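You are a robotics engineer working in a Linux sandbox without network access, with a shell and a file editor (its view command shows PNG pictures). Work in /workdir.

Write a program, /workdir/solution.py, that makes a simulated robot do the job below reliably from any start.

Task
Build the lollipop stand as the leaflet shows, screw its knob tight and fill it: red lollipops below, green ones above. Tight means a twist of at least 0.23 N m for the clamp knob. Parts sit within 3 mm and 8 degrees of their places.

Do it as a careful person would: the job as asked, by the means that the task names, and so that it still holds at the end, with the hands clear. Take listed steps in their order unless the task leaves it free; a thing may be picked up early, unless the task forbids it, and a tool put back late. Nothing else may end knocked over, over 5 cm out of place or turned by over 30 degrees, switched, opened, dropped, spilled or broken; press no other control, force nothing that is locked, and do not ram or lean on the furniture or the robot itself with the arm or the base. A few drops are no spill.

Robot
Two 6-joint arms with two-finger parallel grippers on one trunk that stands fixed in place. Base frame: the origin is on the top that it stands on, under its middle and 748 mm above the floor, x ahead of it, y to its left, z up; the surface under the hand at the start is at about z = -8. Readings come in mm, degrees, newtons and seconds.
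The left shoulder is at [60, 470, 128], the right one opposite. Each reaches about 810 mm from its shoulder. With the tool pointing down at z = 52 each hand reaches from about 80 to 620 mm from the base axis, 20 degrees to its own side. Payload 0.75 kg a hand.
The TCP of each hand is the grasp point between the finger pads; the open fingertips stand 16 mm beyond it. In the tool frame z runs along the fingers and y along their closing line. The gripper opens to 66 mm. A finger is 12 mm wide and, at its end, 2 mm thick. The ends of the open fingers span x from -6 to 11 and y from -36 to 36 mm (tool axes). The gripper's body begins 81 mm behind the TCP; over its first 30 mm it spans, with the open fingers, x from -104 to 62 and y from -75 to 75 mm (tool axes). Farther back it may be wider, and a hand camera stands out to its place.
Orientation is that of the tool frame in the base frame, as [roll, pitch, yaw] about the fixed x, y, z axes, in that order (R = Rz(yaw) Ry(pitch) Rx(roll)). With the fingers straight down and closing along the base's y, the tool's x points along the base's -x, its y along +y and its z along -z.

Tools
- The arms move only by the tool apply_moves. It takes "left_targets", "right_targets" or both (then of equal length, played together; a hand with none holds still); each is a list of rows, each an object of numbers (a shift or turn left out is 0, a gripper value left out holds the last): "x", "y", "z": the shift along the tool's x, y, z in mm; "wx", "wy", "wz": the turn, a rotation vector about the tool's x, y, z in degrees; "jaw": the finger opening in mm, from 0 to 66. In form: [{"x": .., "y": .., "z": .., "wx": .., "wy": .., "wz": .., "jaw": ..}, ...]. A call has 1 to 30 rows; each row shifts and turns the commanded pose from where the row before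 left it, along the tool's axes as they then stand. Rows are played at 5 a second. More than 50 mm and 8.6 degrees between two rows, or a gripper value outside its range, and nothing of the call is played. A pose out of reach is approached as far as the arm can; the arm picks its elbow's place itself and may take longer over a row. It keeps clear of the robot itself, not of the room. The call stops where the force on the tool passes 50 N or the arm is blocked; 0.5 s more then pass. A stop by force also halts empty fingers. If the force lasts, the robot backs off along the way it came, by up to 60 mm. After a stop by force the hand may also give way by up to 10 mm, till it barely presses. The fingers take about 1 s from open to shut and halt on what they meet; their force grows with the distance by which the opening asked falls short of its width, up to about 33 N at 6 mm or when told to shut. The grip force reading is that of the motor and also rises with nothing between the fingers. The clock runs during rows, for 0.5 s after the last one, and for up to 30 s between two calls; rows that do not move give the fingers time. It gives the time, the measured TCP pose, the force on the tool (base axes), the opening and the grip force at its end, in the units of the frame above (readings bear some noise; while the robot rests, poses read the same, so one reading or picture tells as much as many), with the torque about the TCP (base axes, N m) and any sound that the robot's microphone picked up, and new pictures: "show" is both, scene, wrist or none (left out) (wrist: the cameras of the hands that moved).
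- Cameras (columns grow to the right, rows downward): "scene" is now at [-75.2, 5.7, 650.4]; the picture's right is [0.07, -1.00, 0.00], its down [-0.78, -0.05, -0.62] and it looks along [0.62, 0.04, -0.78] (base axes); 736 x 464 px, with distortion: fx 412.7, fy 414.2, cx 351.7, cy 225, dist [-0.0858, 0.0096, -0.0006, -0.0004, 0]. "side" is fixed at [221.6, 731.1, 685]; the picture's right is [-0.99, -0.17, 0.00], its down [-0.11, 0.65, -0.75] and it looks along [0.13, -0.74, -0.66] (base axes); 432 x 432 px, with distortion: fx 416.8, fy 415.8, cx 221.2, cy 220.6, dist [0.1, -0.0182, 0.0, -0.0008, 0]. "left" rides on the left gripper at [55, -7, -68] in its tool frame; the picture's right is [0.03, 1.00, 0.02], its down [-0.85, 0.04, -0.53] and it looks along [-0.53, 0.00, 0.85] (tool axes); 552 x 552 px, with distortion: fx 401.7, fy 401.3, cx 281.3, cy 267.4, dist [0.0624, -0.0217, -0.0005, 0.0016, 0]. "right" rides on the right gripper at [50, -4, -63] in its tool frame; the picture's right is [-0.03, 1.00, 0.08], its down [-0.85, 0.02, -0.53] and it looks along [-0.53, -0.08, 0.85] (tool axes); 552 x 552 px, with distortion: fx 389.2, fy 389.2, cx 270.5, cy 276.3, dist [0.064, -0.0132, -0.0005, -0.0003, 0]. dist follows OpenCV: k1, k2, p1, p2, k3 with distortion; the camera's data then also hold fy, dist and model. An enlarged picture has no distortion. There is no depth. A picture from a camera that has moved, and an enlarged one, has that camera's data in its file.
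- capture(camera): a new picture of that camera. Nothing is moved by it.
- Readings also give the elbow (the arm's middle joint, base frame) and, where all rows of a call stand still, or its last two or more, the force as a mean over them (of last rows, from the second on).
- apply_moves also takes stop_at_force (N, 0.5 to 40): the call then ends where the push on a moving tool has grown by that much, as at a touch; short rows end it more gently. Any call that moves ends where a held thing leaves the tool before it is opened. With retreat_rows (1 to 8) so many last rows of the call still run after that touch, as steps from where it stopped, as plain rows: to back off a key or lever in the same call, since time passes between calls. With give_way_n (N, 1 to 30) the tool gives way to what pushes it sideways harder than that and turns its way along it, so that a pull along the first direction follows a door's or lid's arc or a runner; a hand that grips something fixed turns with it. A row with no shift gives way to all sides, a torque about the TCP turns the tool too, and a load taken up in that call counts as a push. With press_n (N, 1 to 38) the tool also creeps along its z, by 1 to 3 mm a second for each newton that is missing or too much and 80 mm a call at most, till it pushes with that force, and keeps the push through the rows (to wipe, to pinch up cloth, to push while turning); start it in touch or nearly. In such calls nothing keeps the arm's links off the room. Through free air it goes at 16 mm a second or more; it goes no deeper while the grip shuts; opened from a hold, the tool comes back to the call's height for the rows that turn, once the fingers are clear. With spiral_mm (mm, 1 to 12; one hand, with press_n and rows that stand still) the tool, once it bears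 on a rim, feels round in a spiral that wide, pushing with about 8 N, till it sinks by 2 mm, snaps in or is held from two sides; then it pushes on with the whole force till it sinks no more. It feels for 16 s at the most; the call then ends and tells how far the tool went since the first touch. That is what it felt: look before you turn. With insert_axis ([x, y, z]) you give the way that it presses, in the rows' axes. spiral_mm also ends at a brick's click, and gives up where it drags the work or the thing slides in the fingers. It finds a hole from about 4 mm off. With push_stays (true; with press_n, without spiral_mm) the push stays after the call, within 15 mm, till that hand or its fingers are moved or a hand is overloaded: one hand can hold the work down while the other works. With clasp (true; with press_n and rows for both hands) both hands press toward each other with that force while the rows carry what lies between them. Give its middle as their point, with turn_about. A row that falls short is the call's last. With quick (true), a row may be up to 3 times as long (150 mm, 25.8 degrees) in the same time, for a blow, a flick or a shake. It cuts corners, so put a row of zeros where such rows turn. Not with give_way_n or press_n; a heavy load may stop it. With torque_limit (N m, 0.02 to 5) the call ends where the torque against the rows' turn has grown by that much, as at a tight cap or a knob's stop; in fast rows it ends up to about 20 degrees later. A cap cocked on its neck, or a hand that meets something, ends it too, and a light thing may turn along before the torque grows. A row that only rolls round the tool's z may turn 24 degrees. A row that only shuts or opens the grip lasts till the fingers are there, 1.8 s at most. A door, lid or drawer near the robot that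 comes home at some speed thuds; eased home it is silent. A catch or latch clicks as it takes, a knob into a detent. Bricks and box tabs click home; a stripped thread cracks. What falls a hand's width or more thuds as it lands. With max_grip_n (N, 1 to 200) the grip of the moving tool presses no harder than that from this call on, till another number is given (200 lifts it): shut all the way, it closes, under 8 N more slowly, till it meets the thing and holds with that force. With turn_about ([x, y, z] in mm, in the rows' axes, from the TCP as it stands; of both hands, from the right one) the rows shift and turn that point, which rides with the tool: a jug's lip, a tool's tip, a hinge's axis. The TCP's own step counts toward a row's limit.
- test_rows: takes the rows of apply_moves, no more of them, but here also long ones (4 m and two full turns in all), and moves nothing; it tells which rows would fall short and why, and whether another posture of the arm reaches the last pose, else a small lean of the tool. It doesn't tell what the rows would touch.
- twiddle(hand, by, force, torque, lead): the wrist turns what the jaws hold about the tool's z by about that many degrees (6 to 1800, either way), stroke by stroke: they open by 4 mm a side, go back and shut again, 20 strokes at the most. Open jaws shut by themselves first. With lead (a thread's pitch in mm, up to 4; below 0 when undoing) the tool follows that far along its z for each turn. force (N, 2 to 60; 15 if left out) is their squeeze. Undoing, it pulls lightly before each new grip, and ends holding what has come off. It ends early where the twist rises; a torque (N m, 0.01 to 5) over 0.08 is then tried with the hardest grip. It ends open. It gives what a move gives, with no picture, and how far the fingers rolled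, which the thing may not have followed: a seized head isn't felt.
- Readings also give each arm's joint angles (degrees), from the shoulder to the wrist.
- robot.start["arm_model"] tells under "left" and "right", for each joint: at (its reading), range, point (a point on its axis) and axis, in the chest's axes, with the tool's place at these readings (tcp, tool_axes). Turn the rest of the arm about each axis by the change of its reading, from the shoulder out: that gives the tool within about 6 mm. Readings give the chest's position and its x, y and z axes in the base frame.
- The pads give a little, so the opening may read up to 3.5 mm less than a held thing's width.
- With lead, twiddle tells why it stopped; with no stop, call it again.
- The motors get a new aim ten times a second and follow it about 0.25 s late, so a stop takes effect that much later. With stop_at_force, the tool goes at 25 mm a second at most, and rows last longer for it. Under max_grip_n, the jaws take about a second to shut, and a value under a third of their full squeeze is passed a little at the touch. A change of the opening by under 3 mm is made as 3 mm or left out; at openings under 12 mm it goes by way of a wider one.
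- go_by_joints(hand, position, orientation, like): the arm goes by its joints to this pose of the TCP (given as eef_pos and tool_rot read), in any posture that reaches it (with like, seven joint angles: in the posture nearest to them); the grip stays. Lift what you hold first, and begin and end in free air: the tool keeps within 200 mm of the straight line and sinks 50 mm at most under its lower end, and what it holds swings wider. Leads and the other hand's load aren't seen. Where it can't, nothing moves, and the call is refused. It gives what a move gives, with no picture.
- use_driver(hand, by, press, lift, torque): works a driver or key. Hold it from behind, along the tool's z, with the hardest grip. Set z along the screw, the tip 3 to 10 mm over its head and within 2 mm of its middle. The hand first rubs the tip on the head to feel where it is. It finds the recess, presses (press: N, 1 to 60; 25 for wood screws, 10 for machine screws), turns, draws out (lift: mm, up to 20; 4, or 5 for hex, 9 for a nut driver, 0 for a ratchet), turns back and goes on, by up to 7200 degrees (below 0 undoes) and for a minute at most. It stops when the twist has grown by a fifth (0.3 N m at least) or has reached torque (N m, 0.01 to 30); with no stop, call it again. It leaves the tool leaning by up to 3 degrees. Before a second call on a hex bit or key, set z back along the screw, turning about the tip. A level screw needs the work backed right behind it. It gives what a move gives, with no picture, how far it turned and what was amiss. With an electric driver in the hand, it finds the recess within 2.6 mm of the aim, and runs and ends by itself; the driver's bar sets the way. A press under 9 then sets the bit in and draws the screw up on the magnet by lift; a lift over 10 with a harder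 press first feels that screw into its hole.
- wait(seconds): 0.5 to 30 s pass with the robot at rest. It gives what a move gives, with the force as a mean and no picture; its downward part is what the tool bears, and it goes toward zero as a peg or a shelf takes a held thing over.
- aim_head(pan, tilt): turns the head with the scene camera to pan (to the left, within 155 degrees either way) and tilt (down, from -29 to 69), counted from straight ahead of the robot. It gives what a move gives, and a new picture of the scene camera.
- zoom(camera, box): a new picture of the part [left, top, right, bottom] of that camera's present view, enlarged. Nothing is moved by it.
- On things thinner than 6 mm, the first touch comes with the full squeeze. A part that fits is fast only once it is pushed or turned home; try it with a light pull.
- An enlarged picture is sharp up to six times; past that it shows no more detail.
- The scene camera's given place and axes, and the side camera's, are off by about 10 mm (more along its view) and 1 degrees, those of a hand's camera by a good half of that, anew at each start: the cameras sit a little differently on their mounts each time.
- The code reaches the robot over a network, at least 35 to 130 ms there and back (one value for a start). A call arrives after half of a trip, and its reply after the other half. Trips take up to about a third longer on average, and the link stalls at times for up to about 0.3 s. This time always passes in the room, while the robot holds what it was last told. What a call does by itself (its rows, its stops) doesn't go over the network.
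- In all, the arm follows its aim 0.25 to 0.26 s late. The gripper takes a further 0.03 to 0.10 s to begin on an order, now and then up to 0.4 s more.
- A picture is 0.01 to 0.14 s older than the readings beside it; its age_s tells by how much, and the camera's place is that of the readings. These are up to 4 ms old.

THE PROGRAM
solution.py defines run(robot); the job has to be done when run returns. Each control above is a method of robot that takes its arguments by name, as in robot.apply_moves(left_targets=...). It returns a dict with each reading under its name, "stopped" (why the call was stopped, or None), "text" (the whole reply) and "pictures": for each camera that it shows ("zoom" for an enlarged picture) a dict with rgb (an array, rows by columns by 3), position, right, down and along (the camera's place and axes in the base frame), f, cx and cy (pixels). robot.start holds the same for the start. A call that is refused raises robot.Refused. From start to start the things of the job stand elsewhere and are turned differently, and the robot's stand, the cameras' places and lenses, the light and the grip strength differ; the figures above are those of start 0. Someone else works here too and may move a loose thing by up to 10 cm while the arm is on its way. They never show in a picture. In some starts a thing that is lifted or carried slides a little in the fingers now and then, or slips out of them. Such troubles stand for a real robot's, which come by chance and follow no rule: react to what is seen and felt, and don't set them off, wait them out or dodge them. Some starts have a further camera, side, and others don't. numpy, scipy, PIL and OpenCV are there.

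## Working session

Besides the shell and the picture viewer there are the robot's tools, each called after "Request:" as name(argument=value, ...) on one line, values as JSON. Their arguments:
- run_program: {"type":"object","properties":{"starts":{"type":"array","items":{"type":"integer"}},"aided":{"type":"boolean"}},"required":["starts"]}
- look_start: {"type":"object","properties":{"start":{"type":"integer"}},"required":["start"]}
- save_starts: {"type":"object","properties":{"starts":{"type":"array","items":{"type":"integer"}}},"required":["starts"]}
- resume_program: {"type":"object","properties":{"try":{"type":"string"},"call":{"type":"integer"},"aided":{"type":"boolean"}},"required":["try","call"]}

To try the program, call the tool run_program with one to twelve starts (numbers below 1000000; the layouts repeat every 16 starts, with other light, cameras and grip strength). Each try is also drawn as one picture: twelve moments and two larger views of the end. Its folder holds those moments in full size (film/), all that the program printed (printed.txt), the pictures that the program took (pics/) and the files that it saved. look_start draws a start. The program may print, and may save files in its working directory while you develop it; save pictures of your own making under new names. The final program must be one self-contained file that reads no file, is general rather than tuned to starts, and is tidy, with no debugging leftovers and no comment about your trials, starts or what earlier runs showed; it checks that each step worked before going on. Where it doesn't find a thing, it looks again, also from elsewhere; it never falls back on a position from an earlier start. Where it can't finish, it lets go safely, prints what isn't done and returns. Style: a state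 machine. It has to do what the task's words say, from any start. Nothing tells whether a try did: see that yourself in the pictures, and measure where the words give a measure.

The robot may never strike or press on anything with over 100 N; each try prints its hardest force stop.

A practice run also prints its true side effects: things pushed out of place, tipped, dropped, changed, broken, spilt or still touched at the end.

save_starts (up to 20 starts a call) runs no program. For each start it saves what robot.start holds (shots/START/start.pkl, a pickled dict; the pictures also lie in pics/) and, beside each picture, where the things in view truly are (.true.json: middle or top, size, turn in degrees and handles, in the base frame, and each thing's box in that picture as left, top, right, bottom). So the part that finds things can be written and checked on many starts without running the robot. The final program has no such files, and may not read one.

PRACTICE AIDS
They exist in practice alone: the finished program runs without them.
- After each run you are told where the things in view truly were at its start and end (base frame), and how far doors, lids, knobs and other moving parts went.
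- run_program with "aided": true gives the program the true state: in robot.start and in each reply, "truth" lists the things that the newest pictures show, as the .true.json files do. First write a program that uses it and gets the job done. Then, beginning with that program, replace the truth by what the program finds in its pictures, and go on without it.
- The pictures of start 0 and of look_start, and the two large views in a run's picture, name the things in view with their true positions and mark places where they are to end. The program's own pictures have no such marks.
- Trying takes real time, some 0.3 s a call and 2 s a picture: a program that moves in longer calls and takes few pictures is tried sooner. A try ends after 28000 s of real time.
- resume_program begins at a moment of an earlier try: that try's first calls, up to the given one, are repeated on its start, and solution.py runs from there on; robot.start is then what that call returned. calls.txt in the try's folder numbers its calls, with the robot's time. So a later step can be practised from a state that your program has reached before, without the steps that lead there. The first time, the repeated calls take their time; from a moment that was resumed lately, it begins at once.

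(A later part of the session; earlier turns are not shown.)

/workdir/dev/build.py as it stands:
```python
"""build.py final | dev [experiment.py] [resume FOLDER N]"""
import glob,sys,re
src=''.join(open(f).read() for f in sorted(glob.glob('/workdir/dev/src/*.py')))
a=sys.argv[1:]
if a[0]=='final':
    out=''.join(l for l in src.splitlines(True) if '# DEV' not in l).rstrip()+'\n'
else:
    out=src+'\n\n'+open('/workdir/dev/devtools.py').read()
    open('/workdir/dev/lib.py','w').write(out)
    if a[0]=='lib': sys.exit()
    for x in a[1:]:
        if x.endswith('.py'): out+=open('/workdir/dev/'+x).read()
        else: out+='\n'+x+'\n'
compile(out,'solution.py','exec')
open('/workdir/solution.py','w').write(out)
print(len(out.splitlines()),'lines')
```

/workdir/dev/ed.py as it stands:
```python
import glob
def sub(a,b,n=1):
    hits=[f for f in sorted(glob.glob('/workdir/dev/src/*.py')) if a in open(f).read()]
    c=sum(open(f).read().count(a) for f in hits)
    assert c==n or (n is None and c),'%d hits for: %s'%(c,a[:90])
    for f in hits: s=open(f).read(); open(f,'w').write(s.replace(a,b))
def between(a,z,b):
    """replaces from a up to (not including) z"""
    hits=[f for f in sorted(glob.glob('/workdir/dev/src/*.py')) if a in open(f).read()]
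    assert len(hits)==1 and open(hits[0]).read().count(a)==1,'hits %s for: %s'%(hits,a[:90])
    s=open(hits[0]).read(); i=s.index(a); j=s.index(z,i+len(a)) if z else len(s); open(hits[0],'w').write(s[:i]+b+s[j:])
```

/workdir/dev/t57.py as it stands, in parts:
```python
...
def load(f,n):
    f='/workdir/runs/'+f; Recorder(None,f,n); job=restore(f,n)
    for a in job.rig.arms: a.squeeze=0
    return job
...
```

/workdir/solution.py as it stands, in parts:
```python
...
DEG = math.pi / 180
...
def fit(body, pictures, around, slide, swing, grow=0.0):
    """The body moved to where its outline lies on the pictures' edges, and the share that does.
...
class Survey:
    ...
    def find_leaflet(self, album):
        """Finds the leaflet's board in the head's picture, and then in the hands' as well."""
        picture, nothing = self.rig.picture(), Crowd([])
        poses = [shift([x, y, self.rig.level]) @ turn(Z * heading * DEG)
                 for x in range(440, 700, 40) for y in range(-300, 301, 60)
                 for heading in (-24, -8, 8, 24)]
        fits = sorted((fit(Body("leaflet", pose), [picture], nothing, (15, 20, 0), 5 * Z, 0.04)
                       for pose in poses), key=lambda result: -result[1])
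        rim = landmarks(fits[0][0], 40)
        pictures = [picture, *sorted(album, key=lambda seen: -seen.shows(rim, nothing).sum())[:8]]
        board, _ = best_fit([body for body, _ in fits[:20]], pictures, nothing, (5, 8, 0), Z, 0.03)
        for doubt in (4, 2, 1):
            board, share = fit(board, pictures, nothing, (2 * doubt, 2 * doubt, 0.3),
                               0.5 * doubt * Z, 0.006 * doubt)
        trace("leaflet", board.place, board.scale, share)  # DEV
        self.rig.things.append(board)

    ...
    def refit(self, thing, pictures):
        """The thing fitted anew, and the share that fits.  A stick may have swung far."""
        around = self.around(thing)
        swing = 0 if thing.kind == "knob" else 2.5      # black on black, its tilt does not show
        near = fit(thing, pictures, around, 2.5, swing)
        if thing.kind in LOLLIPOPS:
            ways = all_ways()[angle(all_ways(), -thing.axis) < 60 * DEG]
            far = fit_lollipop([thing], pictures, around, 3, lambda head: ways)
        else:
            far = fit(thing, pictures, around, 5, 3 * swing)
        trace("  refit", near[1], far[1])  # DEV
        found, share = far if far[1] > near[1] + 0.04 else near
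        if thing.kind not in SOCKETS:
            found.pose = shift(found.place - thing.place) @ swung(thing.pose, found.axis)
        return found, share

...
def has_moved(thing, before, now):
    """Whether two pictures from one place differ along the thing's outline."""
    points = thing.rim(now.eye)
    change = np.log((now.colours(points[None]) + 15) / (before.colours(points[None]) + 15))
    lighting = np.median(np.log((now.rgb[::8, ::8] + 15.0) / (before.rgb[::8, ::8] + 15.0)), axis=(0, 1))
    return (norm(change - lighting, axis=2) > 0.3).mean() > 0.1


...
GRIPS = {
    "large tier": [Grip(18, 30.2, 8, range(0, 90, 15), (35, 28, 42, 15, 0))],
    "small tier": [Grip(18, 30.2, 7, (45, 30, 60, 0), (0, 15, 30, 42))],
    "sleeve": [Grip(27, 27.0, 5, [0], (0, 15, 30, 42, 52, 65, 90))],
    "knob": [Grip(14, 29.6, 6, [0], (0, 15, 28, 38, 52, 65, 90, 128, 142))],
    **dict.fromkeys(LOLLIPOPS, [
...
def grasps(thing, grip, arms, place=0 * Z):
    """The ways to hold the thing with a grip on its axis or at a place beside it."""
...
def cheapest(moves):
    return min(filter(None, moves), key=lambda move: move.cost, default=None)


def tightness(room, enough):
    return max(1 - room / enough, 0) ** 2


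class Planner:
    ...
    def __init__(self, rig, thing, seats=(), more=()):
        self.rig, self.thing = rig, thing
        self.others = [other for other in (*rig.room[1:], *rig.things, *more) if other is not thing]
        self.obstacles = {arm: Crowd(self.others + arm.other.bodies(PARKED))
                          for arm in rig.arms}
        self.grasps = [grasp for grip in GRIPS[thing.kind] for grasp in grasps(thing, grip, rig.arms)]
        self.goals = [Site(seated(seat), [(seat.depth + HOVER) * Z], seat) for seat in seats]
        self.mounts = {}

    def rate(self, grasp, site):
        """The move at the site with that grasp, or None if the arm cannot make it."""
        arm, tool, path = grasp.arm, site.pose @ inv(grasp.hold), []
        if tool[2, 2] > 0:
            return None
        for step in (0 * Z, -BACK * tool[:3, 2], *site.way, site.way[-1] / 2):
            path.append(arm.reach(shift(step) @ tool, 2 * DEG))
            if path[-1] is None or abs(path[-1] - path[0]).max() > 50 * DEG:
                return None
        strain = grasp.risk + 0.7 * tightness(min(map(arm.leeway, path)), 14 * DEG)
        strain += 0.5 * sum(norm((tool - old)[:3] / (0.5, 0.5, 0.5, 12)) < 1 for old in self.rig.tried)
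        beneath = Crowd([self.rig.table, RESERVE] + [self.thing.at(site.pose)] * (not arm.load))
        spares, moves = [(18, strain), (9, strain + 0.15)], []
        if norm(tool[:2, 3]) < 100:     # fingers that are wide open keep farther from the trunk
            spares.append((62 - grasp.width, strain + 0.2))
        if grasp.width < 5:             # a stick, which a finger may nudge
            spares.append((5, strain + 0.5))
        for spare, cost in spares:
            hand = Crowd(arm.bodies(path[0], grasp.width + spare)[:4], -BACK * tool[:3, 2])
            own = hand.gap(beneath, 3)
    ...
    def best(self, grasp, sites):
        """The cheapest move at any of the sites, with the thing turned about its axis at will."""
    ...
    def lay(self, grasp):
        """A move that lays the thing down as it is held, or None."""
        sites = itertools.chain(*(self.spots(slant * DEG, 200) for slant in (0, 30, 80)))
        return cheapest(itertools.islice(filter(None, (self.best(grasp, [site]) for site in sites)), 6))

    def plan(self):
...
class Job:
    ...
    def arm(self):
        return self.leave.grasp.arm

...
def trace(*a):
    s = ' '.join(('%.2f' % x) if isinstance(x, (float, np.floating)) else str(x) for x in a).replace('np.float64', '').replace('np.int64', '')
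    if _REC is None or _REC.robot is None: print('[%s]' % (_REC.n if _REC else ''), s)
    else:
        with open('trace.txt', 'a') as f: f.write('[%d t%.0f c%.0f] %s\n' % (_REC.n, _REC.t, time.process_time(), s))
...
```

```bash
cd /workdir/dev; cat > e.py <<'EOF'
from ed import *
sub('''    lighting = np.median(np.log((now.rgb[::8, ::8] + 15.0) / (before.rgb[::8, ::8] + 15.0)), axis=(0, 1))
    return (norm(change - lighting, axis=2) > 0.3).mean() > 0.1
''','''    lighting = np.log((now.rgb[::8, ::8] + 15.0) / (before.rgb[::8, ::8] + 15.0))
    return (norm(change - np.median(lighting, axis=(0, 1)), axis=2) > 0.3).mean() > 0.1
''')
sub('''        self.grasps = [grasp for grip in GRIPS[thing.kind] for grasp in grasps(thing, grip, rig.arms)]
''','''        self.grasps = [grasp for grip in GRIPS[thing.kind]
                       for grasp in grasps(thing, grip, rig.arms)]
''')
sub('''        strain = grasp.risk + 0.7 * tightness(min(map(arm.leeway, path)), 14 * DEG)
        strain += 0.5 * sum(norm((tool - old)[:3] / (0.5, 0.5, 0.5, 12)) < 1 for old in self.rig.tried)
''','''        tries = sum(norm((tool - old)[:3] / (0.5, 0.5, 0.5, 12)) < 1 for old in self.rig.tried)
        strain = grasp.risk + 0.7 * tightness(min(map(arm.leeway, path)), 14 * DEG) + 0.5 * tries
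''')
sub('''        return cheapest(itertools.islice(filter(None, (self.best(grasp, [site]) for site in sites)), 6))
''','''        moves = filter(None, (self.best(grasp, [site]) for site in sites))
        return cheapest(itertools.islice(moves, 6))
''')
sub('''            board, share = fit(board, pictures, nothing, (2 * doubt, 2 * doubt, 0.3),
                               0.5 * doubt * Z, 0.006 * doubt)
        trace("leaflet", board.place, board.scale, share)  # DEV
''','''            board, _ = fit(board, pictures, nothing, (2 * doubt, 2 * doubt, 0.3),
                           0.5 * doubt * Z, 0.006 * doubt)
        trace("leaflet", board.place, board.scale, _)  # DEV
''')
sub('lambda head: ways)','lambda _: ways)')
EOF
python e.py; python build.py final; awk 'length>100{print FILENAME": "FNR": "$0}' ../solution.py; python unused.py; python build.py dev; cat sm.py; cat t61.py
```

```text
2312 lines
2481 lines
"""sm.py RUN: a short summary of each start"""
import sys,glob,re,os
for f in sorted(glob.glob('/workdir/runs/%s*'%sys.argv[1]),key=lambda s:int(s.split('start')[1])):
    L=open(f+'/trace.txt').read().splitlines()
    c=lambda s:sum(s in l for l in L)
    print('==',os.path.basename(f),L[-1][:60],'| mounted',c('] mounted'),'lays',c('STATE lay'),'replans',c('STATE replan'),'stirs',c('stirred'),'search',c('STATE search'),'strokes',c('] stroke'))
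    last=None;n=0;out=[]
    for l in L:
        if 'SETBACK' in l or 'REFUSED' in l:
            k=l.split('] ',1)[1].replace('SETBACK ','')[:110]
            if out and out[-1][1]==k: out[-1][2]+=1
            else: out.append([l.split()[0][1:],k,1])
    for o in out[:int(sys.argv[2]) if len(sys.argv)>2 else 8]: print('   ',*o)
import sys,glob,pickle,numpy as np
for f in sys.argv[1:]:
  for d in sorted(glob.glob('/workdir/runs/'+f+'*')):
    seq=[];prev={}
    print(d[14:])
    def flush():
        global seq
        if len(seq)>0: print('  ',' '.join(seq))
        seq=[]
    for p in sorted(glob.glob(d+'/rec/[0-9]*.pkl')):
        import os
        if os.path.getsize(p)>60000: continue
        nm,k,r=pickle.load(open(p,'rb'))
        if not(isinstance(r,dict) and 'left_grip_width' in r): continue
        for s in('left','right'):
            rows=k.get(s+'_targets') if nm=='apply_moves' else None
            if rows and 'jaw' in rows[0]:
                a=rows[0]['jaw']; d_=a-prev[s]
                if -2.4<d_<-2:
                    if not seq: seq.append(p[-8:-4]+s[0])
                    seq.append('%.1f(%+.1f)/%.1f%s'%(r[s+'_grip_width'],r[s+'_grip_width']-a,r[s+'_finger_force'],'!' if r['stopped'] else ''))
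            elif rows: flush()
            prev[s]=r[s+'_grip_width']
    flush()
```

Request:
run_program(starts=[15,119,162,140,144,145,146,147], aided=true)

```text
start 15: the program ran to its end; ended at 1895 s after 1280 calls; force stops 0; side effects: none; picture: runs/074_start15/film.png
truly, at the start (base frame, mm): large tier middle [200.0, 268.0, 5.0], turned 4.0 degrees; small tier middle [161.0, -309.0, 5.0], turned 132.0 degrees; spacer sleeve middle [336.0, -159.0, 11.0], turned 108.0 degrees; red lollipop middle [363.0, 407.0, -1.0], turned -32.0 degrees; green lollipop middle [272.0, 424.0, -1.0], turned -100.0 degrees; green lollipop middle [480.0, 32.0, 3.0], turned -99.0 degrees; red lollipop middle [145.0, 111.0, -1.0], turned -161.0 degrees; green lollipop middle [464.0, -189.0, -1.0], turned 43.0 degrees; red lollipop middle [497.0, -97.0, -1.0], turned 139.0 degrees; green lollipop middle [164.0, -204.0, -1.0], turned -71.0 degrees; red lollipop middle [462.0, 151.0, -1.0], turned -47.0 degrees; clamp knob middle [226.0, -61.0, 5.0], turned 134.0 degrees; lollipop holder middle [404.0, 298.0, 12.0], turned -76.0 degrees; lollipop stand foot middle [287.0, 93.0, 66.0], turned -132.0 degrees; lollipop holder middle [390.0, -100.0, 9.0], turned -85.0 degrees; leaflet middle [646.0, 156.0, 126.0], turned -79.0 degrees
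truly, at the end (base frame, mm): large tier middle [288.0, 93.0, 43.0], turned -132.0 degrees; small tier middle [288.0, 93.0, 111.0], turned 47.0 degrees; spacer sleeve middle [287.0, 93.0, 77.0], turned -40.0 degrees; red lollipop middle [222.0, 90.0, 76.0], turned -16.0 degrees; green lollipop middle [262.0, 116.0, 144.0], turned -151.0 degrees; green lollipop middle [312.0, 120.0, 144.0], turned -33.0 degrees; red lollipop middle [285.0, 156.0, 76.0], turned 60.0 degrees; green lollipop middle [313.0, 67.0, 144.0], turned 92.0 degrees; red lollipop middle [290.0, 29.0, 76.0], turned 79.0 degrees; green lollipop middle [263.0, 65.0, 144.0], turned -25.0 degrees; red lollipop middle [352.0, 98.0, 76.0], turned -46.0 degrees; clamp knob middle [288.0, 92.0, 138.0], turned -95.0 degrees; lollipop holder middle [406.0, 298.0, 12.0], turned -77.0 degrees
The knob is tight with a twist of 0.39 N m.
Setback in insert: the right fingers no longer feel the green
The green has slipped out of the fingers.
Setback in insert: the left fingers no longer feel the green
The green has slipped out of the fingers.
The stand is built, tight and filled.

start 119: the program ran to its end; ended at 2158 s after 1470 calls; force stops 0; side effects: none; picture: runs/074_start119/film.png
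truly, at the start (base frame, mm): large tier middle [157.0, 258.0, 9.0], turned 68.0 degrees; small tier middle [284.0, -103.0, 9.0], turned -99.0 degrees; spacer sleeve middle [307.0, -244.0, 16.0], turned 158.0 degrees; red lollipop middle [404.0, 244.0, 22.0], turned -49.0 degrees; green lollipop middle [359.0, 86.0, 3.0], turned 37.0 degrees; green lollipop middle [369.0, 479.0, 3.0], turned -77.0 degrees; red lollipop middle [464.0, 319.0, 3.0], turned -117.0 degrees; green lollipop middle [86.0, -43.0, 3.0], turned 24.0 degrees; red lollipop middle [371.0, 66.0, 9.0], turned -73.0 degrees; green lollipop middle [392.0, -253.0, 3.0], turned 154.0 degrees; red lollipop middle [263.0, -352.0, 3.0], turned -124.0 degrees; clamp knob middle [193.0, -109.0, 9.0], turned 174.0 degrees; lollipop stand foot middle [277.0, 44.0, 74.0], turned -124.0 degrees; lollipop holder middle [415.0, -163.0, 18.0], turned -70.0 degrees; lollipop holder middle [374.0, 254.0, 14.0], turned -85.0 degrees; leaflet middle [634.0, 155.0, 133.0], turned -81.0 degrees
truly, at the end (base frame, mm): large tier middle [277.0, 45.0, 50.0], turned 57.0 degrees; small tier middle [277.0, 44.0, 123.0], turned -34.0 degrees; spacer sleeve middle [277.0, 45.0, 87.0], turned 21.0 degrees; red lollipop middle [264.0, 112.0, 85.0], turned -167.0 degrees; green lollipop middle [308.0, 24.0, 157.0], turned -24.0 degrees; green lollipop middle [245.0, 67.0, 157.0], turned 80.0 degrees; red lollipop middle [209.0, 29.0, 85.0], turned -100.0 degrees; green lollipop middle [298.0, 78.0, 157.0], turned 133.0 degrees; red lollipop middle [344.0, 59.0, 85.0], turned 110.0 degrees; green lollipop middle [255.0, 14.0, 157.0], turned 56.0 degrees; red lollipop middle [290.0, -23.0, 85.0], turned 33.0 degrees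; clamp knob middle [277.0, 44.0, 151.0], turned -160.0 degrees; lollipop holder middle [374.0, 254.0, 14.0], turned -85.0 degrees
The knob is tight with a twist of 0.48 N m.
Setback in pick: the fingers did not close on the red
The stand is built, tight and filled.

start 162: the program ran to its end; ended at 2133 s after 1392 calls; force stops 0; side effects: none; picture: runs/074_start162/film.png
truly, at the start (base frame, mm): large tier middle [182.0, 131.0, 12.0], turned 129.0 degrees; small tier middle [255.0, -385.0, 12.0], turned -47.0 degrees; spacer sleeve middle [501.0, -366.0, 19.0], turned -92.0 degrees; red lollipop middle [494.0, 165.0, 6.0], turned -38.0 degrees; green lollipop middle [406.0, -46.0, 6.0], turned 27.0 degrees; green lollipop middle [329.0, 47.0, 6.0], turned 69.0 degrees; red lollipop middle [454.0, 124.0, 6.0], turned -59.0 degrees; green lollipop middle [122.0, -100.0, 6.0], turned -139.0 degrees; red lollipop middle [416.0, -297.0, 6.0], turned -108.0 degrees; green lollipop middle [134.0, -284.0, 6.0], turned 78.0 degrees; red lollipop middle [240.0, -240.0, 6.0], turned -150.0 degrees; clamp knob middle [131.0, -308.0, 12.0], turned -178.0 degrees; lollipop holder middle [386.0, 101.0, 20.0], turned -62.0 degrees; lollipop stand foot middle [276.0, -119.0, 78.0], turned -87.0 degrees; lollipop holder middle [371.0, -335.0, 16.0], turned -80.0 degrees; leaflet middle [627.0, -94.0, 122.0], turned -76.0 degrees
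truly, at the end (base frame, mm): large tier middle [275.0, -118.0, 54.0], turned -178.0 degrees; small tier middle [275.0, -118.0, 127.0], turned -88.0 degrees; spacer sleeve middle [275.0, -118.0, 90.0], turned -91.0 degrees; red lollipop middle [323.0, -68.0, 89.0], turned -122.0 degrees; green lollipop middle [277.0, -155.0, 163.0], turned 30.0 degrees; green lollipop middle [276.0, -80.0, 163.0], turned -116.0 degrees; red lollipop middle [223.0, -71.0, 89.0], turned -76.0 degrees; green lollipop middle [314.0, -115.0, 163.0], turned -16.0 degrees; red lollipop middle [326.0, -164.0, 89.0], turned 104.0 degrees; green lollipop middle [238.0, -118.0, 163.0], turned 56.0 degrees; red lollipop middle [228.0, -169.0, 89.0], turned 29.0 degrees; clamp knob middle [276.0, -118.0, 157.0], turned -141.0 degrees; lollipop holder middle [370.0, -336.0, 16.0], turned -80.0 degrees
The knob is tight with a twist of 0.43 N m.
The stand is built, tight and filled.

start 140: the program ran to its end; ended at 2245 s after 1513 calls; force stops 0; side effects: none; picture: runs/074_start140/film.png
truly, at the start (base frame, mm): large tier middle [289.0, 303.0, 7.0], turned 86.0 degrees; small tier middle [185.0, -165.0, 7.0], turned -40.0 degrees; spacer sleeve middle [151.0, 83.0, 14.0], turned -88.0 degrees; red lollipop middle [507.0, 56.0, 1.0], turned -151.0 degrees; green lollipop middle [468.0, 305.0, 1.0], turned -25.0 degrees; green lollipop middle [429.0, 2.0, 5.0], turned -28.0 degrees; red lollipop middle [471.0, 182.0, 13.0], turned -36.0 degrees; green lollipop middle [248.0, -227.0, 1.0], turned -144.0 degrees; red lollipop middle [353.0, -331.0, 1.0], turned 33.0 degrees; green lollipop middle [377.0, -348.0, 1.0], turned 100.0 degrees; red lollipop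 middle [424.0, -172.0, 9.0], turned 148.0 degrees; clamp knob middle [222.0, -383.0, 7.0], turned 8.0 degrees; lollipop holder middle [438.0, 233.0, 15.0], turned -89.0 degrees; lollipop holder middle [386.0, -166.0, 11.0], turned -91.0 degrees; lollipop stand foot middle [298.0, 31.0, 70.0], turned -57.0 degrees; leaflet middle [671.0, 97.0, 132.0], turned -93.0 degrees
truly, at the end (base frame, mm): large tier middle [298.0, 31.0, 47.0], turned 34.0 degrees; small tier middle [299.0, 31.0, 117.0], turned 32.0 degrees; spacer sleeve middle [299.0, 31.0, 82.0], turned -53.0 degrees; red lollipop middle [233.0, 43.0, 81.0], turned -87.0 degrees; green lollipop middle [279.0, 62.0, 151.0], turned 122.0 degrees; green lollipop middle [331.0, 50.0, 151.0], turned 141.0 degrees; red lollipop middle [311.0, 97.0, 81.0], turned 154.0 degrees; green lollipop middle [267.0, 10.0, 151.0], turned 35.0 degrees; red lollipop middle [365.0, 18.0, 81.0], turned -152.0 degrees; green lollipop middle [317.0, -2.0, 151.0], turned -3.0 degrees; red lollipop middle [284.0, -35.0, 81.0], turned 79.0 degrees; clamp knob middle [299.0, 31.0, 145.0], turned -65.0 degrees; lollipop holder middle [438.0, 233.0, 15.0], turned -89.0 degrees
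Setback in pick: the knob is no longer where it was
The knob is tight with a twist of 0.39 N m.
Setback in insert: the red is not to be seen at its seat
Setback in aim: the red is not to be seen at its seat
Setback in aim: the red is not to be seen at its seat
Setback in aim: the red is not to be seen at its seat
The stand is built, tight and filled.

start 144: the program ran to its end; ended at 1973 s after 1322 calls; force stops 0; side effects: none; picture: runs/074_start144/film.png
truly, at the start (base frame, mm): large tier middle [223.0, 253.0, 5.0], turned -149.0 degrees; small tier middle [241.0, -82.0, 5.0], turned 125.0 degrees; spacer sleeve middle [293.0, -345.0, 12.0], turned 152.0 degrees; red lollipop middle [422.0, 119.0, 4.0], turned 47.0 degrees; green lollipop middle [503.0, 293.0, 0.0], turned -19.0 degrees; green lollipop middle [340.0, 213.0, 0.0], turned 32.0 degrees; red lollipop middle [382.0, 73.0, 0.0], turned -77.0 degrees; green lollipop middle [203.0, -237.0, 0.0], turned -145.0 degrees; red lollipop middle [515.0, -92.0, 0.0], turned 108.0 degrees; green lollipop middle [450.0, 142.0, 0.0], turned -73.0 degrees; red lollipop middle [362.0, -256.0, 0.0], turned 178.0 degrees; clamp knob middle [464.0, -139.0, 5.0], turned -52.0 degrees; lollipop holder middle [432.0, 242.0, 9.0], turned -91.0 degrees; lollipop stand foot middle [288.0, 43.0, 63.0], turned -122.0 degrees; lollipop holder middle [398.0, -161.0, 12.0], turned -91.0 degrees; leaflet middle [645.0, 149.0, 122.0], turned -99.0 degrees
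truly, at the end (base frame, mm): large tier middle [290.0, 43.0, 42.0], turned -124.0 degrees; small tier middle [290.0, 43.0, 107.0], turned 146.0 degrees; spacer sleeve middle [290.0, 43.0, 74.0], turned 12.0 degrees; red lollipop middle [280.0, 101.0, 73.0], turned -5.0 degrees; green lollipop middle [318.0, 23.0, 138.0], turned -13.0 degrees; green lollipop middle [263.0, 63.0, 138.0], turned 66.0 degrees; red lollipop middle [351.0, 54.0, 73.0], turned 124.0 degrees; green lollipop middle [271.0, 14.0, 138.0], turned 20.0 degrees; red lollipop middle [230.0, 32.0, 73.0], turned -86.0 degrees; green lollipop middle [310.0, 69.0, 138.0], turned 98.0 degrees; red lollipop middle [303.0, -16.0, 73.0], turned -4.0 degrees; clamp knob middle [290.0, 42.0, 132.0], turned 3.0 degrees; lollipop holder middle [432.0, 242.0, 9.0], turned -91.0 degrees
The knob is tight with a twist of 0.38 N m.
The stand is built, tight and filled.

start 145: the program ran to its end; ended at 2138 s after 1433 calls; force stops 0; side effects: none; picture: runs/074_start145/film.png
truly, at the start (base frame, mm): large tier middle [171.0, 301.0, 6.0], turned -102.0 degrees; small tier middle [156.0, -27.0, 6.0], turned 27.0 degrees; spacer sleeve middle [70.0, -274.0, 13.0], turned -40.0 degrees; red lollipop middle [72.0, 193.0, 1.0], turned 44.0 degrees; green lollipop middle [363.0, 223.0, 1.0], turned -178.0 degrees; green lollipop middle [616.0, 426.0, 1.0], turned -90.0 degrees; red lollipop middle [346.0, 63.0, 7.0], turned -142.0 degrees; green lollipop middle [602.0, 149.0, 28.0], turned 44.0 degrees; red lollipop middle [321.0, -65.0, 1.0], turned -153.0 degrees; green lollipop middle [177.0, 118.0, 1.0], turned -78.0 degrees; red lollipop middle [502.0, 0.0, 1.0],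 turned -1.0 degrees; clamp knob middle [292.0, -224.0, 6.0], turned 35.0 degrees; lollipop holder middle [434.0, 288.0, 11.0], turned -95.0 degrees; lollipop holder middle [375.0, -108.0, 14.0], turned -92.0 degrees
truly, at the end (base frame, mm): large tier middle [297.0, 107.0, 44.0], turned -2.0 degrees; small tier middle [297.0, 107.0, 110.0], turned -2.0 degrees; spacer sleeve middle [297.0, 107.0, 77.0], turned -129.0 degrees; red lollipop middle [343.0, 151.0, 76.0], turned -83.0 degrees; green lollipop middle [297.0, 73.0, 142.0], turned -119.0 degrees; green lollipop middle [331.0, 106.0, 142.0], turned 51.0 degrees; red lollipop middle [340.0, 62.0, 76.0], turned 7.0 degrees; green lollipop middle [264.0, 108.0, 142.0], turned -57.0 degrees; red lollipop middle [253.0, 65.0, 76.0], turned -135.0 degrees; green lollipop middle [300.0, 141.0, 142.0], turned -93.0 degrees; red lollipop middle [256.0, 151.0, 76.0], turned -158.0 degrees; clamp knob middle [297.0, 107.0, 136.0], turned -139.0 degrees; lollipop holder middle [434.0, 288.0, 11.0], turned -95.0 degrees
The knob is tight with a twist of 0.42 N m.
The stand is built, tight and filled.

start 146: the program ran to its end; ended at 2056 s after 1293 calls; force stops 0; side effects: none; picture: runs/074_start146/film.png
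truly, at the start (base frame, mm): large tier middle [182.0, 131.0, 12.0], turned 129.0 degrees; small tier middle [255.0, -385.0, 12.0], turned -47.0 degrees; spacer sleeve middle [501.0, -366.0, 19.0], turned -92.0 degrees; red lollipop middle [497.0, 156.0, 6.0], turned -26.0 degrees; green lollipop middle [402.0, -47.0, 6.0], turned 25.0 degrees; green lollipop middle [332.0, 41.0, 6.0], turned 79.0 degrees; red lollipop middle [462.0, 125.0, 6.0], turned -57.0 degrees; green lollipop middle [126.0, -113.0, 6.0], turned -138.0 degrees; red lollipop middle [406.0, -315.0, 12.0], turned 73.0 degrees; green lollipop middle [199.0, -355.0, 6.0], turned -174.0 degrees; red lollipop middle [250.0, -245.0, 6.0], turned -157.0 degrees; clamp knob middle [131.0, -308.0, 12.0], turned -178.0 degrees; lollipop stand foot middle [276.0, -119.0, 78.0], turned -87.0 degrees; lollipop holder middle [386.0, 101.0, 20.0], turned -62.0 degrees; lollipop holder middle [371.0, -335.0, 16.0], turned -80.0 degrees; leaflet middle [627.0, -94.0, 122.0], turned -76.0 degrees
truly, at the end (base frame, mm): large tier middle [276.0, -120.0, 54.0], turned -177.0 degrees; small tier middle [276.0, -119.0, 127.0], turned -87.0 degrees; spacer sleeve middle [276.0, -119.0, 90.0], turned -91.0 degrees; red lollipop middle [321.0, -67.0, 89.0], turned -132.0 degrees; green lollipop middle [277.0, -159.0, 163.0], turned 15.0 degrees; green lollipop middle [317.0, -117.0, 163.0], turned -29.0 degrees; red lollipop middle [223.0, -72.0, 89.0], turned -75.0 degrees; green lollipop middle [274.0, -78.0, 163.0], turned -14.0 degrees; red lollipop middle [328.0, -165.0, 89.0], turned 141.0 degrees; green lollipop middle [237.0, -119.0, 163.0], turned 127.0 degrees; red lollipop middle [229.0, -171.0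, 89.0], turned -12.0 degrees; clamp knob middle [276.0, -119.0, 157.0], turned -90.0 degrees; lollipop holder middle [371.0, -335.0, 16.0], turned -80.0 degrees
The knob is tight with a twist of 0.41 N m.
The stand is built, tight and filled.

start 147: the program ran to its end; ended at 2103 s after 1330 calls; force stops 0; side effects: none; picture: runs/074_start147/film.png
truly, at the start (base frame, mm): large tier middle [135.0, 247.0, 8.0], turned -16.0 degrees; small tier middle [233.0, -121.0, 8.0], turned -7.0 degrees; spacer sleeve middle [93.0, -101.0, 14.0], turned 22.0 degrees; red lollipop middle [427.0, 356.0, 2.0], turned -137.0 degrees; green lollipop middle [111.0, 65.0, 2.0], turned 149.0 degrees; green lollipop middle [352.0, 197.0, 9.0], turned 80.0 degrees; red lollipop middle [324.0, -26.0, 2.0], turned 89.0 degrees; green lollipop middle [290.0, -419.0, 2.0], turned -153.0 degrees; red lollipop middle [472.0, 159.0, 2.0], turned 9.0 degrees; green lollipop middle [466.0, -294.0, 2.0], turned -20.0 degrees; red lollipop middle [233.0, -391.0, 2.0], turned 180.0 degrees; clamp knob middle [397.0, -91.0, 8.0], turned -134.0 degrees; lollipop holder middle [335.0, -171.0, 12.0], turned -86.0 degrees; lollipop stand foot middle [237.0, 30.0, 67.0], turned -42.0 degrees; lollipop holder middle [361.0, 257.0, 12.0], turned -69.0 degrees; leaflet middle [594.0, 57.0, 120.0], turned -86.0 degrees
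truly, at the end (base frame, mm): large tier middle [235.0, 30.0, 45.0], turned -44.0 degrees; small tier middle [235.0, 31.0, 112.0], turned 131.0 degrees; spacer sleeve middle [235.0, 30.0, 78.0], turned 166.0 degrees; red lollipop middle [234.0, 93.0, 77.0], turned 57.0 degrees; green lollipop middle [263.0, 52.0, 143.0], turned 73.0 degrees; green lollipop middle [211.0, 57.0, 143.0], turned 152.0 degrees; red lollipop middle [238.0, -31.0, 77.0], turned 55.0 degrees; green lollipop middle [260.0, 4.0, 143.0], turned -103.0 degrees; red lollipop middle [174.0, 31.0, 77.0], turned 23.0 degrees; green lollipop middle [209.0, 9.0, 143.0], turned -67.0 degrees; red lollipop middle [297.0, 31.0, 77.0], turned 76.0 degrees; clamp knob middle [235.0, 30.0, 138.0], turned -58.0 degrees; lollipop holder middle [361.0, 257.0, 12.0], turned -69.0 degrees
The knob is tight with a twist of 0.39 N m.
Setback in pick: the fingers did not close on the green
The stand is built, tight and filled.
```

```bash
cd /workdir/dev; python sm.py 074; for s in 15 119 162 140 144 145 146 147; do echo "== $s"; grep -hE "on table|lifted" ../runs/074_start$s/trace.txt | cut -c1-110 | paste - - | awk '{print}' | cut -c1-170; done
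```

```text
== 074_start15 [1280 t1895 c149] STATE finish | mounted 12 lays 2 replans 0 stirs 0 search 0 strokes 7
    1032 the right fingers no longer feel the green  1
    1203 the left fingers no longer feel the green  1
== 074_start119 [1470 t2157 c175] STATE finish | mounted 12 lays 5 replans 0 stirs 0 search 0 strokes 7
    1140 the fingers did not close on the red  1
== 074_start140 [1513 t2245 c202] STATE finish | mounted 12 lays 4 replans 4 stirs 2 search 1 strokes 7
    338 the knob is no longer where it was  1
    1088 the red is not to be seen at its seat  4
== 074_start144 [1322 t1973 c154] STATE finish | mounted 12 lays 2 replans 0 stirs 0 search 0 strokes 7
== 074_start145 [1433 t2138 c183] STATE finish | mounted 12 lays 6 replans 0 stirs 0 search 0 strokes 6
== 074_start146 [1293 t2055 c170] STATE finish | mounted 12 lays 3 replans 0 stirs 6 search 0 strokes 5
== 074_start147 [1330 t2102 c173] STATE finish | mounted 12 lays 2 replans 0 stirs 1 search 2 strokes 7
    1270 the fingers did not close on the green  1
== 074_start162 [1392 t2132 c176] STATE finish | mounted 12 lays 3 replans 0 stirs 0 search 0 strokes 5
== 15
[739 t1036 c67]   on table 23.80 2.15	[740 t1039 c67]   lifted 23.80 2.15 [ 0.73 -0.03  6.28]
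[806 t1144 c79]   on table 25.20 2.15	[807 t1146 c79]   lifted 25.20 2.00 [ 2.73 -1.2   8.52]
[872 t1263 c91]   on table 25.20 1.75	[873 t1264 c91]   lifted 25.20 1.80 [ 0.59 -0.53  8.29]
[937 t1367 c102]   on table 24.80 1.55	[938 t1369 c102]   lifted 24.80 1.40 [ 2.05 -1.26  9.49]
[1011 t1487 c112]   on table 23.80 2.05	[1012 t1489 c112]   lifted 23.80 1.70 [-0.11 -0.1   6.19]
[1070 t1572 c119]   on table 23.80 2.55	[1071 t1574 c119]   lifted 23.80 2.55 [ 3.26  1.74 16.91]
[1142 t1683 c131]   on table 23.80 1.75	[1143 t1685 c131]   lifted 23.80 2.20 [ 2.67 -2.78 20.84]
[1184 t1747 c134]   on table 24.50 2.25	[1185 t1748 c134]   lifted 24.50 1.70 [ 2.41 -0.86  9.32]
[1239 t1831 c141]   on table 23.80 1.85	[1240 t1833 c141]   lifted 23.80 2.00 [0.91 1.13 9.94]
== 119
[167 t199 c30]   on table 25.40 2.05	[168 t201 c30]   lifted 25.20 1.85 [ 3.49 -3.56 19.14]
[208 t260 c37]   on table 27.00 1.25	[209 t262 c37]   lifted 27.00 1.30 [ 0.22 -1.05  6.64]
[214 t268 c37]   on table 26.70 2.20	[215 t270 c37]   lifted 26.70 2.25 [ 1.55 -1.71 13.64]
[265 t348 c45]   on table 26.00 2.20	[266 t350 c45]   lifted 25.90 1.80 [-0.09 -3.08 14.09]
[879 t1224 c88]   on table 25.40 1.70	[880 t1225 c88]   lifted 25.40 1.80 [-0.72  0.31  6.52]
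[936 t1313 c97]   on table 25.70 2.20	[937 t1315 c97]   lifted 25.70 2.10 [ 2.03 -0.28 12.26]
[999 t1415 c108]   on table 26.50 1.55	[1000 t1417 c108]   lifted 26.50 1.25 [-0.51  0.18  5.7 ]
[1005 t1422 c108]   on table 26.00 1.50	[1006 t1424 c108]   lifted 26.00 1.75 [ 2.44 -2.31 14.18]
[1044 t1484 c112]   on table 26.70 1.25	[1045 t1486 c112]   lifted 26.70 1.40 [-0.43  0.15  5.85]
[1119 t1615 c124]   on table 25.90 2.15	[1120 t1617 c124]   lifted 25.70 1.30 [ 0.87  5.15 25.46]
[1174 t1684 c127]   on table 26.30 1.70	[1175 t1686 c127]   lifted 26.30 1.90 [ 1.31 -2.58  9.88]
[1249 t1806 c137]   on table 25.20 2.15	[1250 t1808 c137]   lifted 25.20 1.90 [-0.26  0.26  5.27]
[1309 t1904 c146]   on table 25.20 1.75	[1310 t1906 c146]   lifted 25.20 2.00 [ 1.54  0.7  10.86]
[1368 t1995 c155]   on table 25.20 1.90	[1369 t1996 c155]   lifted 25.20 1.75 [0.23 1.66 8.95]
[1434 t2100 c168]   on table 26.10 2.55	[1435 t2102 c168]   lifted 26.10 2.40 [-0.21 -3.36 14.9 ]
== 162
[176 t219 c28]   on table 25.60 2.30	[177 t221 c28]   lifted 25.50 1.90 [ 2.   -0.49  7.83]
[744 t1057 c72]   on table 25.30 1.95	[745 t1058 c72]   lifted 25.30 1.75 [ 3.17  0.42 13.06]
[827 t1188 c84]   on table 25.30 2.30	[828 t1189 c84]   lifted 25.30 2.35 [ 3.7  -3.31 17.29]
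[922 t1365 c99]   on table 25.60 1.95	[923 t1366 c99]   lifted 25.60 2.45 [ 1.76  2.86 17.46]
[998 t1488 c110]   on table 26.60 2.20	[999 t1489 c110]   lifted 26.60 2.00 [ 3.98 -1.42 17.02]
[1054 t1578 c121]   on table 27.10 1.10	[1055 t1580 c121]   lifted 27.10 1.05 [0.39 1.46 7.91]
[1060 t1586 c121]   on table 26.80 1.80	[1061 t1587 c121]   lifted 26.80 1.80 [ 2.85  3.38 10.89]
[1139 t1723 c134]   on table 26.60 2.20	[1140 t1725 c134]   lifted 26.60 2.20 [ 1.9  -2.51 15.38]
[1199 t1807 c143]   on table 25.30 1.95	[1200 t1808 c143]   lifted 25.30 1.70 [0.88 1.47 7.76]
[1288 t1951 c161]   on table 25.90 2.05	[1289 t1952 c161]   lifted 26.10 2.35 [ 3.37  3.8  18.66]
[1339 t2034 c167]   on table 25.50 2.05	[1340 t2036 c167]   lifted 25.50 1.70 [ 2.06  4.46 20.87]
== 140
[763 t1066 c71]   on table 26.00 2.40	[764 t1068 c71]   lifted 26.00 1.85 [ 1.23 -0.83  5.8 ]
[809 t1137 c77]   on table 25.20 2.40	[810 t1138 c77]   lifted 25.20 2.25 [ 3.45  3.12 14.61]
[881 t1242 c86]   on table 25.20 2.30	[882 t1243 c86]   lifted 25.20 2.05 [ 1.81 -0.84  7.71]
[953 t1352 c97]   on table 25.80 2.65	[954 t1354 c97]   lifted 25.80 2.35 [ 3.29  3.2  22.75]
[1047 t1493 c109]   on table 24.50 3.95	[1048 t1495 c109]   lifted 24.50 3.75 [-0.25 -0.66  5.77]
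[1207 t1782 c148]   on table 27.20 1.75	[1208 t1783 c148]   lifted 27.20 1.50 [0.87 0.43 8.02]
[1271 t1873 c160]   on table 25.20 2.20	[1272 t1874 c160]   lifted 25.20 2.30 [0.13 0.19 5.19]
[1327 t1953 c168]   on table 25.20 2.00	[1328 t1955 c168]   lifted 25.20 2.10 [0.23 0.76 4.72]
[1389 t2044 c177]   on table 25.20 2.20	[1390 t2046 c177]   lifted 25.20 2.15 [ 0.22 -0.56  5.51]
[1437 t2130 c190]   on table 26.80 1.55	[1438 t2131 c190]   lifted 26.80 1.80 [0.2  0.4  5.99]
[1475 t2186 c194]   on table 26.00 2.40	[1476 t2187 c194]   lifted 26.00 2.60 [ 2.99  2.39 10.31]
== 144
[164 t197 c28]   on table 23.60 2.20	[165 t199 c28]   lifted 23.60 2.35 [ 3.47 -4.04 19.29]
[783 t1107 c71]   on table 22.80 2.00	[784 t1108 c71]   lifted 22.80 2.00 [-1.02 -0.16  5.17]
[863 t1245 c83]   on table 22.60 2.25	[864 t1247 c83]   lifted 22.60 2.30 [ 2.28 -2.86 15.77]
[942 t1366 c95]   on table 23.40 2.30	[943 t1367 c95]   lifted 23.40 2.30 [ 0.48 -2.55 11.96]
[1006 t1474 c107]   on table 23.90 2.05	[1007 t1476 c107]   lifted 23.90 2.05 [0.5  0.28 7.11]
[1088 t1613 c118]   on table 22.60 2.45	[1089 t1614 c118]   lifted 22.60 2.25 [0.29 1.37 8.06]
[1153 t1716 c127]   on table 23.60 2.00	[1154 t1719 c127]   lifted 23.60 1.85 [ 3.32 -2.48  9.53]
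[1220 t1820 c136]   on table 22.80 2.05	[1221 t1822 c136]   lifted 22.70 1.90 [ 3.62 -2.29 15.87]
[1286 t1916 c147]   on table 22.60 2.65	[1287 t1917 c147]   lifted 22.60 2.90 [ 3.55 -1.55 18.67]
== 145
[173 t200 c30]   on table 24.60 2.00	[174 t202 c30]   lifted 24.60 1.70 [ 1.08  1.81 10.18]
[218 t264 c37]   on table 24.00 1.90	[219 t265 c37]   lifted 24.00 2.10 [ 0.28 -0.49  4.8 ]
[770 t1054 c76]   on table 27.00 1.70	[771 t1056 c76]   lifted 26.40 0.00 [-0.49  0.16  4.66]
[782 t1067 c76]   on table 24.00 1.70	[783 t1069 c76]   lifted 24.00 1.70 [-0.28  0.99  4.26]
[847 t1173 c88]   on table 24.90 2.65	[848 t1174 c88]   lifted 24.90 2.60 [-0.37  0.03  4.81]
[883 t1227 c92]   on table 24.00 2.15	[884 t1228 c92]   lifted 24.00 1.95 [-0.35 -0.21  5.37]
[963 t1358 c104]   on table 24.00 2.75	[964 t1360 c104]   lifted 24.00 2.55 [-0.62 -0.18  4.77]
[1037 t1470 c114]   on table 24.00 2.00	[1038 t1472 c114]   lifted 24.00 2.30 [-0.35  0.55  4.67]
[1102 t1582 c126]   on table 25.20 2.45	[1103 t1584 c126]   lifted 25.20 2.55 [0.47 0.24 6.37]
[1169 t1694 c138]   on table 24.00 2.05	[1170 t1696 c138]   lifted 24.00 2.20 [1.25 0.25 6.05]
[1205 t1757 c146]   on table 25.20 2.50	[1206 t1759 c146]   lifted 25.20 2.15 [ 0.15 -0.34  4.94]
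[1250 t1830 c149]   on table 24.00 2.10	[1251 t1831 c149]   lifted 24.00 2.00 [ 1.58 -0.35  4.34]
[1316 t1932 c161]   on table 24.00 2.15	[1317 t1934 c161]   lifted 24.00 2.20 [0.25 0.89 4.82]
[1385 t2043 c173]   on table 23.70 1.70	[1386 t2045 c173]   lifted 23.70 2.20 [-0.34  0.92  7.06]
== 146
[169 t210 c31]   on table 26.30 2.00	[170 t212 c31]   lifted 26.30 2.10 [0.42 0.18 4.85]
[687 t1042 c70]   on table 26.50 1.80	[688 t1044 c70]   lifted 26.50 1.80 [0.61 0.01 5.59]
[754 t1147 c81]   on table 27.00 1.85	[755 t1149 c81]   lifted 27.00 2.00 [ 1.28 -2.6  16.15]
[794 t1210 c86]   on table 27.30 1.65	[795 t1211 c86]   lifted 27.30 1.85 [-0.77 -0.36  5.97]
[867 t1333 c96]   on table 25.20 2.15	[868 t1335 c96]   lifted 25.20 2.05 [ 0.81 -0.2   7.45]
[933 t1433 c106]   on table 26.30 2.25	[934 t1436 c106]   lifted 26.30 2.30 [-0.08  0.33  5.56]
[1014 t1575 c120]   on table 27.00 1.35	[1015 t1576 c120]   lifted 27.00 1.70 [0.36 0.07 5.11]
[1081 t1689 c133]   on table 27.30 1.90	[1082 t1690 c133]   lifted 27.30 2.20 [ 0.36 -0.59  7.24]
[1136 t1778 c142]   on table 27.30 1.80	[1137 t1780 c142]   lifted 27.30 2.10 [ 0.5  -0.63  6.63]
[1203 t1900 c158]   on table 26.80 1.80	[1204 t1901 c158]   lifted 26.80 1.60 [ 0.91 -1.4   8.86]
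[1246 t1971 c161]   on table 27.80 2.55	[1247 t1972 c161]   lifted 27.00 0.20 [-0.19  0.26  5.48]
[1255 t1982 c161]   on table 26.30 2.30	[1256 t1983 c161]   lifted 26.30 2.65 [ 0.43 -1.43  2.21]
== 147
[174 t229 c29]   on table 24.00 3.80	[175 t231 c29]   lifted 24.00 3.80 [ 0.13 -0.7   8.43]
[759 t1114 c70]   on table 25.20 2.15	[760 t1116 c70]   lifted 25.20 2.15 [-1.57  0.66  5.19]
[830 t1235 c80]   on table 24.00 1.75	[831 t1237 c80]   lifted 24.00 1.80 [-0.61 -0.17  5.69]
[890 t1357 c93]   on table 25.80 1.85	[891 t1358 c93]   lifted 25.80 1.80 [0.91 0.58 5.7 ]
[994 t1549 c118]   on table 22.80 3.95	[995 t1551 c118]   lifted 22.80 3.65 [ 1.21  2.74 11.11]
[1063 t1672 c131]   on table 24.00 3.10	[1064 t1674 c131]   lifted 24.00 2.95 [ 0.48 -0.16  5.98]
[1105 t1746 c136]   on table 24.20 1.95	[1106 t1748 c136]   lifted 24.00 1.45 [0.71 0.23 6.52]
[1161 t1828 c143]   on table 24.00 2.55	[1162 t1830 c143]   lifted 24.00 2.65 [-0.07 -1.11  5.22]
[1220 t1923 c152]   on table 24.00 2.00	[1221 t1924 c152]   lifted 24.00 2.25 [-0.26 -0.33  5.72]
[1268 t1996 c162]   on table 27.00 3.30	[1269 t1998 c162]   lifted 29.00 4.55 [-0.98  0.21  5.15]
[1296 t2043 c166]   on table 24.80 3.00	[1297 t2045 c166]   lifted 24.80 3.05 [-0.96 -0.4   5.36]
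```

```bash
cd /workdir/dev; cat > t62.py <<'EOF'
import sys,pickle,numpy as np
d,s,lo,hi=sys.argv[1],sys.argv[2],int(sys.argv[3]),int(sys.argv[4])
for n in range(lo,hi):
    try: nm,k,r=pickle.load(open('/workdir/runs/%s/rec/%04d.pkl'%(d,n),'rb'))
    except Exception as e: continue
    if not(isinstance(r,dict) and 'left_grip_width' in r): continue
    if s=='a':
        ss=[x for x in('left','right') if k.get(x+'_targets')]
        if not ss: continue
        q=ss[0]
    else: q=s
    rows=k.get(q+'_targets') or []
    tot=np.sum([[w.get(a,0) for a in 'xyz'] for w in rows],0) if rows else 0
    print(n,q[0],nm[:8],len(rows),np.round(tot,1),rows[0].get('jaw') if rows else '',r[q+'_eef_pos'],r[q+'_grip_width'],r[q+'_finger_force'],r[q+'_force'],(r['stopped'] or '')[:50])
EOF
python t62.py 074_start119 a 1095 1125; python t62.py 074_start15 a 1125 1146
```

```text
1097 l apply_mo 24 [-128.7   71.4 -370.1] None [323.2, 473.7, 360.4] 43.6 0.1 [0.9, -0.6, -5.9] 
1098 r apply_mo 1 [0 0 0] 43.8625764136311 [306.8, -473.5, 358.9] 43.3 0.1 [0.6, 0.1, -4.0] 
1100 r apply_mo 23 [-251.7  591.2  195.1] None [138.6, 82.6, 351.7] 43.3 0.0 [-0.7, -7.2, -3.4] 
1101 r apply_mo 12 [180.4  -6.5 247.9] None [151.1, 166.2, 60.0] 43.3 0.0 [-3.1, -13.3, 0.0] 
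1103 r apply_mo 8 [ 1.2  1.3 44.1] None [153.9, 192.7, 25.0] 43.3 0.0 [-2.9, -15.4, 1.8] 
1104 r apply_mo 8 [-0.2 -0.9 10.3] None [154.8, 199.3, 17.0] 43.3 0.1 [-1.8, -13.6, 1.3] 
1105 r apply_mo 1 [0 0 0] 30.8625764136311 [155.8, 200.1, 16.8] 31.3 0.0 [-2.5, -16.6, 1.5] 
1106 r apply_mo 1 [0 0 0] 29.2 [155.6, 200.2, 16.9] 28.3 0.0 [-1.5, -5.6, 2.2] 
1107 r apply_mo 1 [0 0 0] 33.3 [155.6, 199.6, 16.3] 33.3 0.1 [-0.3, -2.9, -0.1] 
1108 r apply_mo 1 [0 0 0] 30.299999999999997 [154.8, 200.4, 17.0] 30.3 0.0 [0.8, 5.8, 1.0] 
1109 r apply_mo 1 [0 0 0] 28.2 [154.9, 200.4, 16.9] 27.4 0.9 [0.0, -0.9, -0.6] 
1110 r apply_mo 1 [0 0 0] 32.4 [156.4, 199.5, 16.4] 32.4 0.0 [-0.9, -5.9, -0.4] 
1111 r apply_mo 1 [0 0 0] 29.4 [154.7, 200.4, 17.0] 29.4 0.1 [0.1, -1.4, 0.1] 
1112 r apply_mo 1 [0 0 0] 27.299999999999997 [155.0, 200.3, 16.9] 26.7 1.8 [0.5, 0.7, -0.6] 
1113 r apply_mo 1 [0 0 0] 31.7 [154.6, 199.4, 16.2] 31.7 0.1 [-2.5, -11.0, -0.8] 
1114 r apply_mo 1 [0 0 0] 28.7 [154.5, 200.3, 17.1] 28.7 0.0 [-1.5, -2.6, -0.4] 
1115 r apply_mo 1 [0 0 0] 26.599999999999998 [154.4, 199.9, 17.1] 26.3 1.3 [-1.4, -9.5, 0.9] stopped in row 1 (right hand): the held thing left
1116 r apply_mo 1 [0 0 0] 31.3 [154.3, 200.4, 17.6] 31.2 0.1 [2.4, 8.0, 0.4] 
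1117 r apply_mo 1 [0 0 0] 28.2 [153.9, 200.6, 17.3] 28.2 0.2 [-0.6, -1.2, 0.0] 
1118 r apply_mo 1 [0 0 0] 26.099999999999998 [153.9, 200.6, 17.3] 25.9 2.3 [0.8, 2.2, 0.7] stopped in row 1 (right hand): the held thing left
1119 r apply_mo 1 [0 0 0] 26.9 [154.0, 200.4, 17.3] 25.9 2.2 [-1.0, -8.6, 0.4] 
1120 r apply_mo 6 [-32.8  -0.5 -28.5] None [155.0, 205.7, 42.7] 25.7 1.1 [1.5, 6.1, -5.2] 
1121 r apply_mo 12 [26.3  0.2 22.7] None [155.4, 204.9, 35.5] 25.7 2.3 [0.5, 1.5, 2.6] 
1122 r apply_mo 1 [0 0 0] 30.7 [155.2, 205.3, 35.7] 30.8 0.1 [1.6, 7.3, 0.5] 
1123 r apply_mo 1 [0 0 0] 27.8 [155.8, 204.9, 35.5] 27.8 0.1 [0.5, -3.7, -0.7] 
1124 r apply_mo 1 [0 0 0] 25.7 [155.4, 204.4, 35.1] 24.8 0.0 [-0.6, -3.9, -0.3] 
1125 l apply_mo 8 [-6.8  1.5 41.8] None [501.1, 30.1, 21.8] 42.8 0.1 [-10.2, 10.1, 2.1] 
1126 l apply_mo 7 [-0.3  0.2 10.5] None [505.0, 28.0, 12.3] 42.8 0.0 [-10.3, 10.8, 2.5] 
1127 l apply_mo 4 [ -2.8  -2.3 -24.2] None [502.9, 29.9, 19.0] 42.8 0.1 [13.6, -14.3, -2.5] 
1128 l apply_mo 6 [ 2.9  3.4 24.4] None [505.6, 28.7, 13.6] 42.8 0.0 [-7.5, 6.6, 1.3] 
1129 l apply_mo 4 [ -2.1  -2.9 -23.4] None [503.2, 30.4, 18.1] 42.8 0.1 [14.0, -15.2, -2.9] 
1130 l apply_mo 6 [ 3.2  3.  24.3] None [505.5, 29.6, 11.0] 42.8 0.1 [-7.2, 7.7, 0.4] 
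1131 l apply_mo 1 [0 0 0] 29.203140255704415 [505.5, 29.6, 11.0] 28.9 0.1 [-6.1, 7.1, 1.7] 
1132 l apply_mo 1 [0 0 0] 26.799999999999997 [505.5, 29.6, 11.0] 25.8 0.1 [-6.4, 6.2, 2.3] 
1133 l apply_mo 1 [0 0 0] 30.8 [505.5, 29.6, 11.0] 30.9 0.1 [-6.4, 6.1, 1.0] 
1134 l apply_mo 1 [0 0 0] 27.9 [505.5, 29.6, 11.0] 27.9 0.0 [-6.3, 6.7, 1.7] 
1135 l apply_mo 1 [0 0 0] 25.799999999999997 [505.5, 29.6, 11.0] 24.8 0.7 [-6.0, 6.1, 1.9] 
1136 l apply_mo 1 [0 0 0] 29.8 [505.5, 29.6, 11.0] 29.9 0.1 [-5.9, 6.9, 2.1] 
1137 l apply_mo 1 [0 0 0] 26.9 [505.5, 29.6, 11.0] 26.9 0.1 [-5.2, 6.5, 1.7] 
1138 l apply_mo 1 [0 0 0] 24.799999999999997 [505.5, 29.6, 11.0] 24.1 1.6 [-5.5, 6.6, 1.7] 
1139 l apply_mo 1 [0 0 0] 29.1 [505.5, 29.6, 11.0] 29.2 0.0 [-5.4, 5.7, 1.4] 
1140 l apply_mo 1 [0 0 0] 26.2 [505.5, 29.6, 11.0] 26.2 0.1 [-6.0, 5.8, 2.6] 
1141 l apply_mo 1 [0 0 0] 24.099999999999998 [505.5, 29.6, 11.0] 23.8 2.6 [-3.6, 3.9, -0.2] stopped in row 1 (left hand): the held thing left 
1142 l apply_mo 1 [0 0 0] 24.8 [505.5, 29.7, 11.0] 23.8 1.7 [-4.4, 4.3, 0.4] 
1143 l apply_mo 6 [-17.7  -5.6 -33.5] None [508.2, 26.9, 31.9] 23.8 2.6 [2.6, -3.3, -6.7] 
1144 l apply_mo 9 [-24.9  -5.4 -60. ] None [508.7, 24.1, 96.1] 23.8 2.6 [4.8, -5.6, -4.2] 
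```

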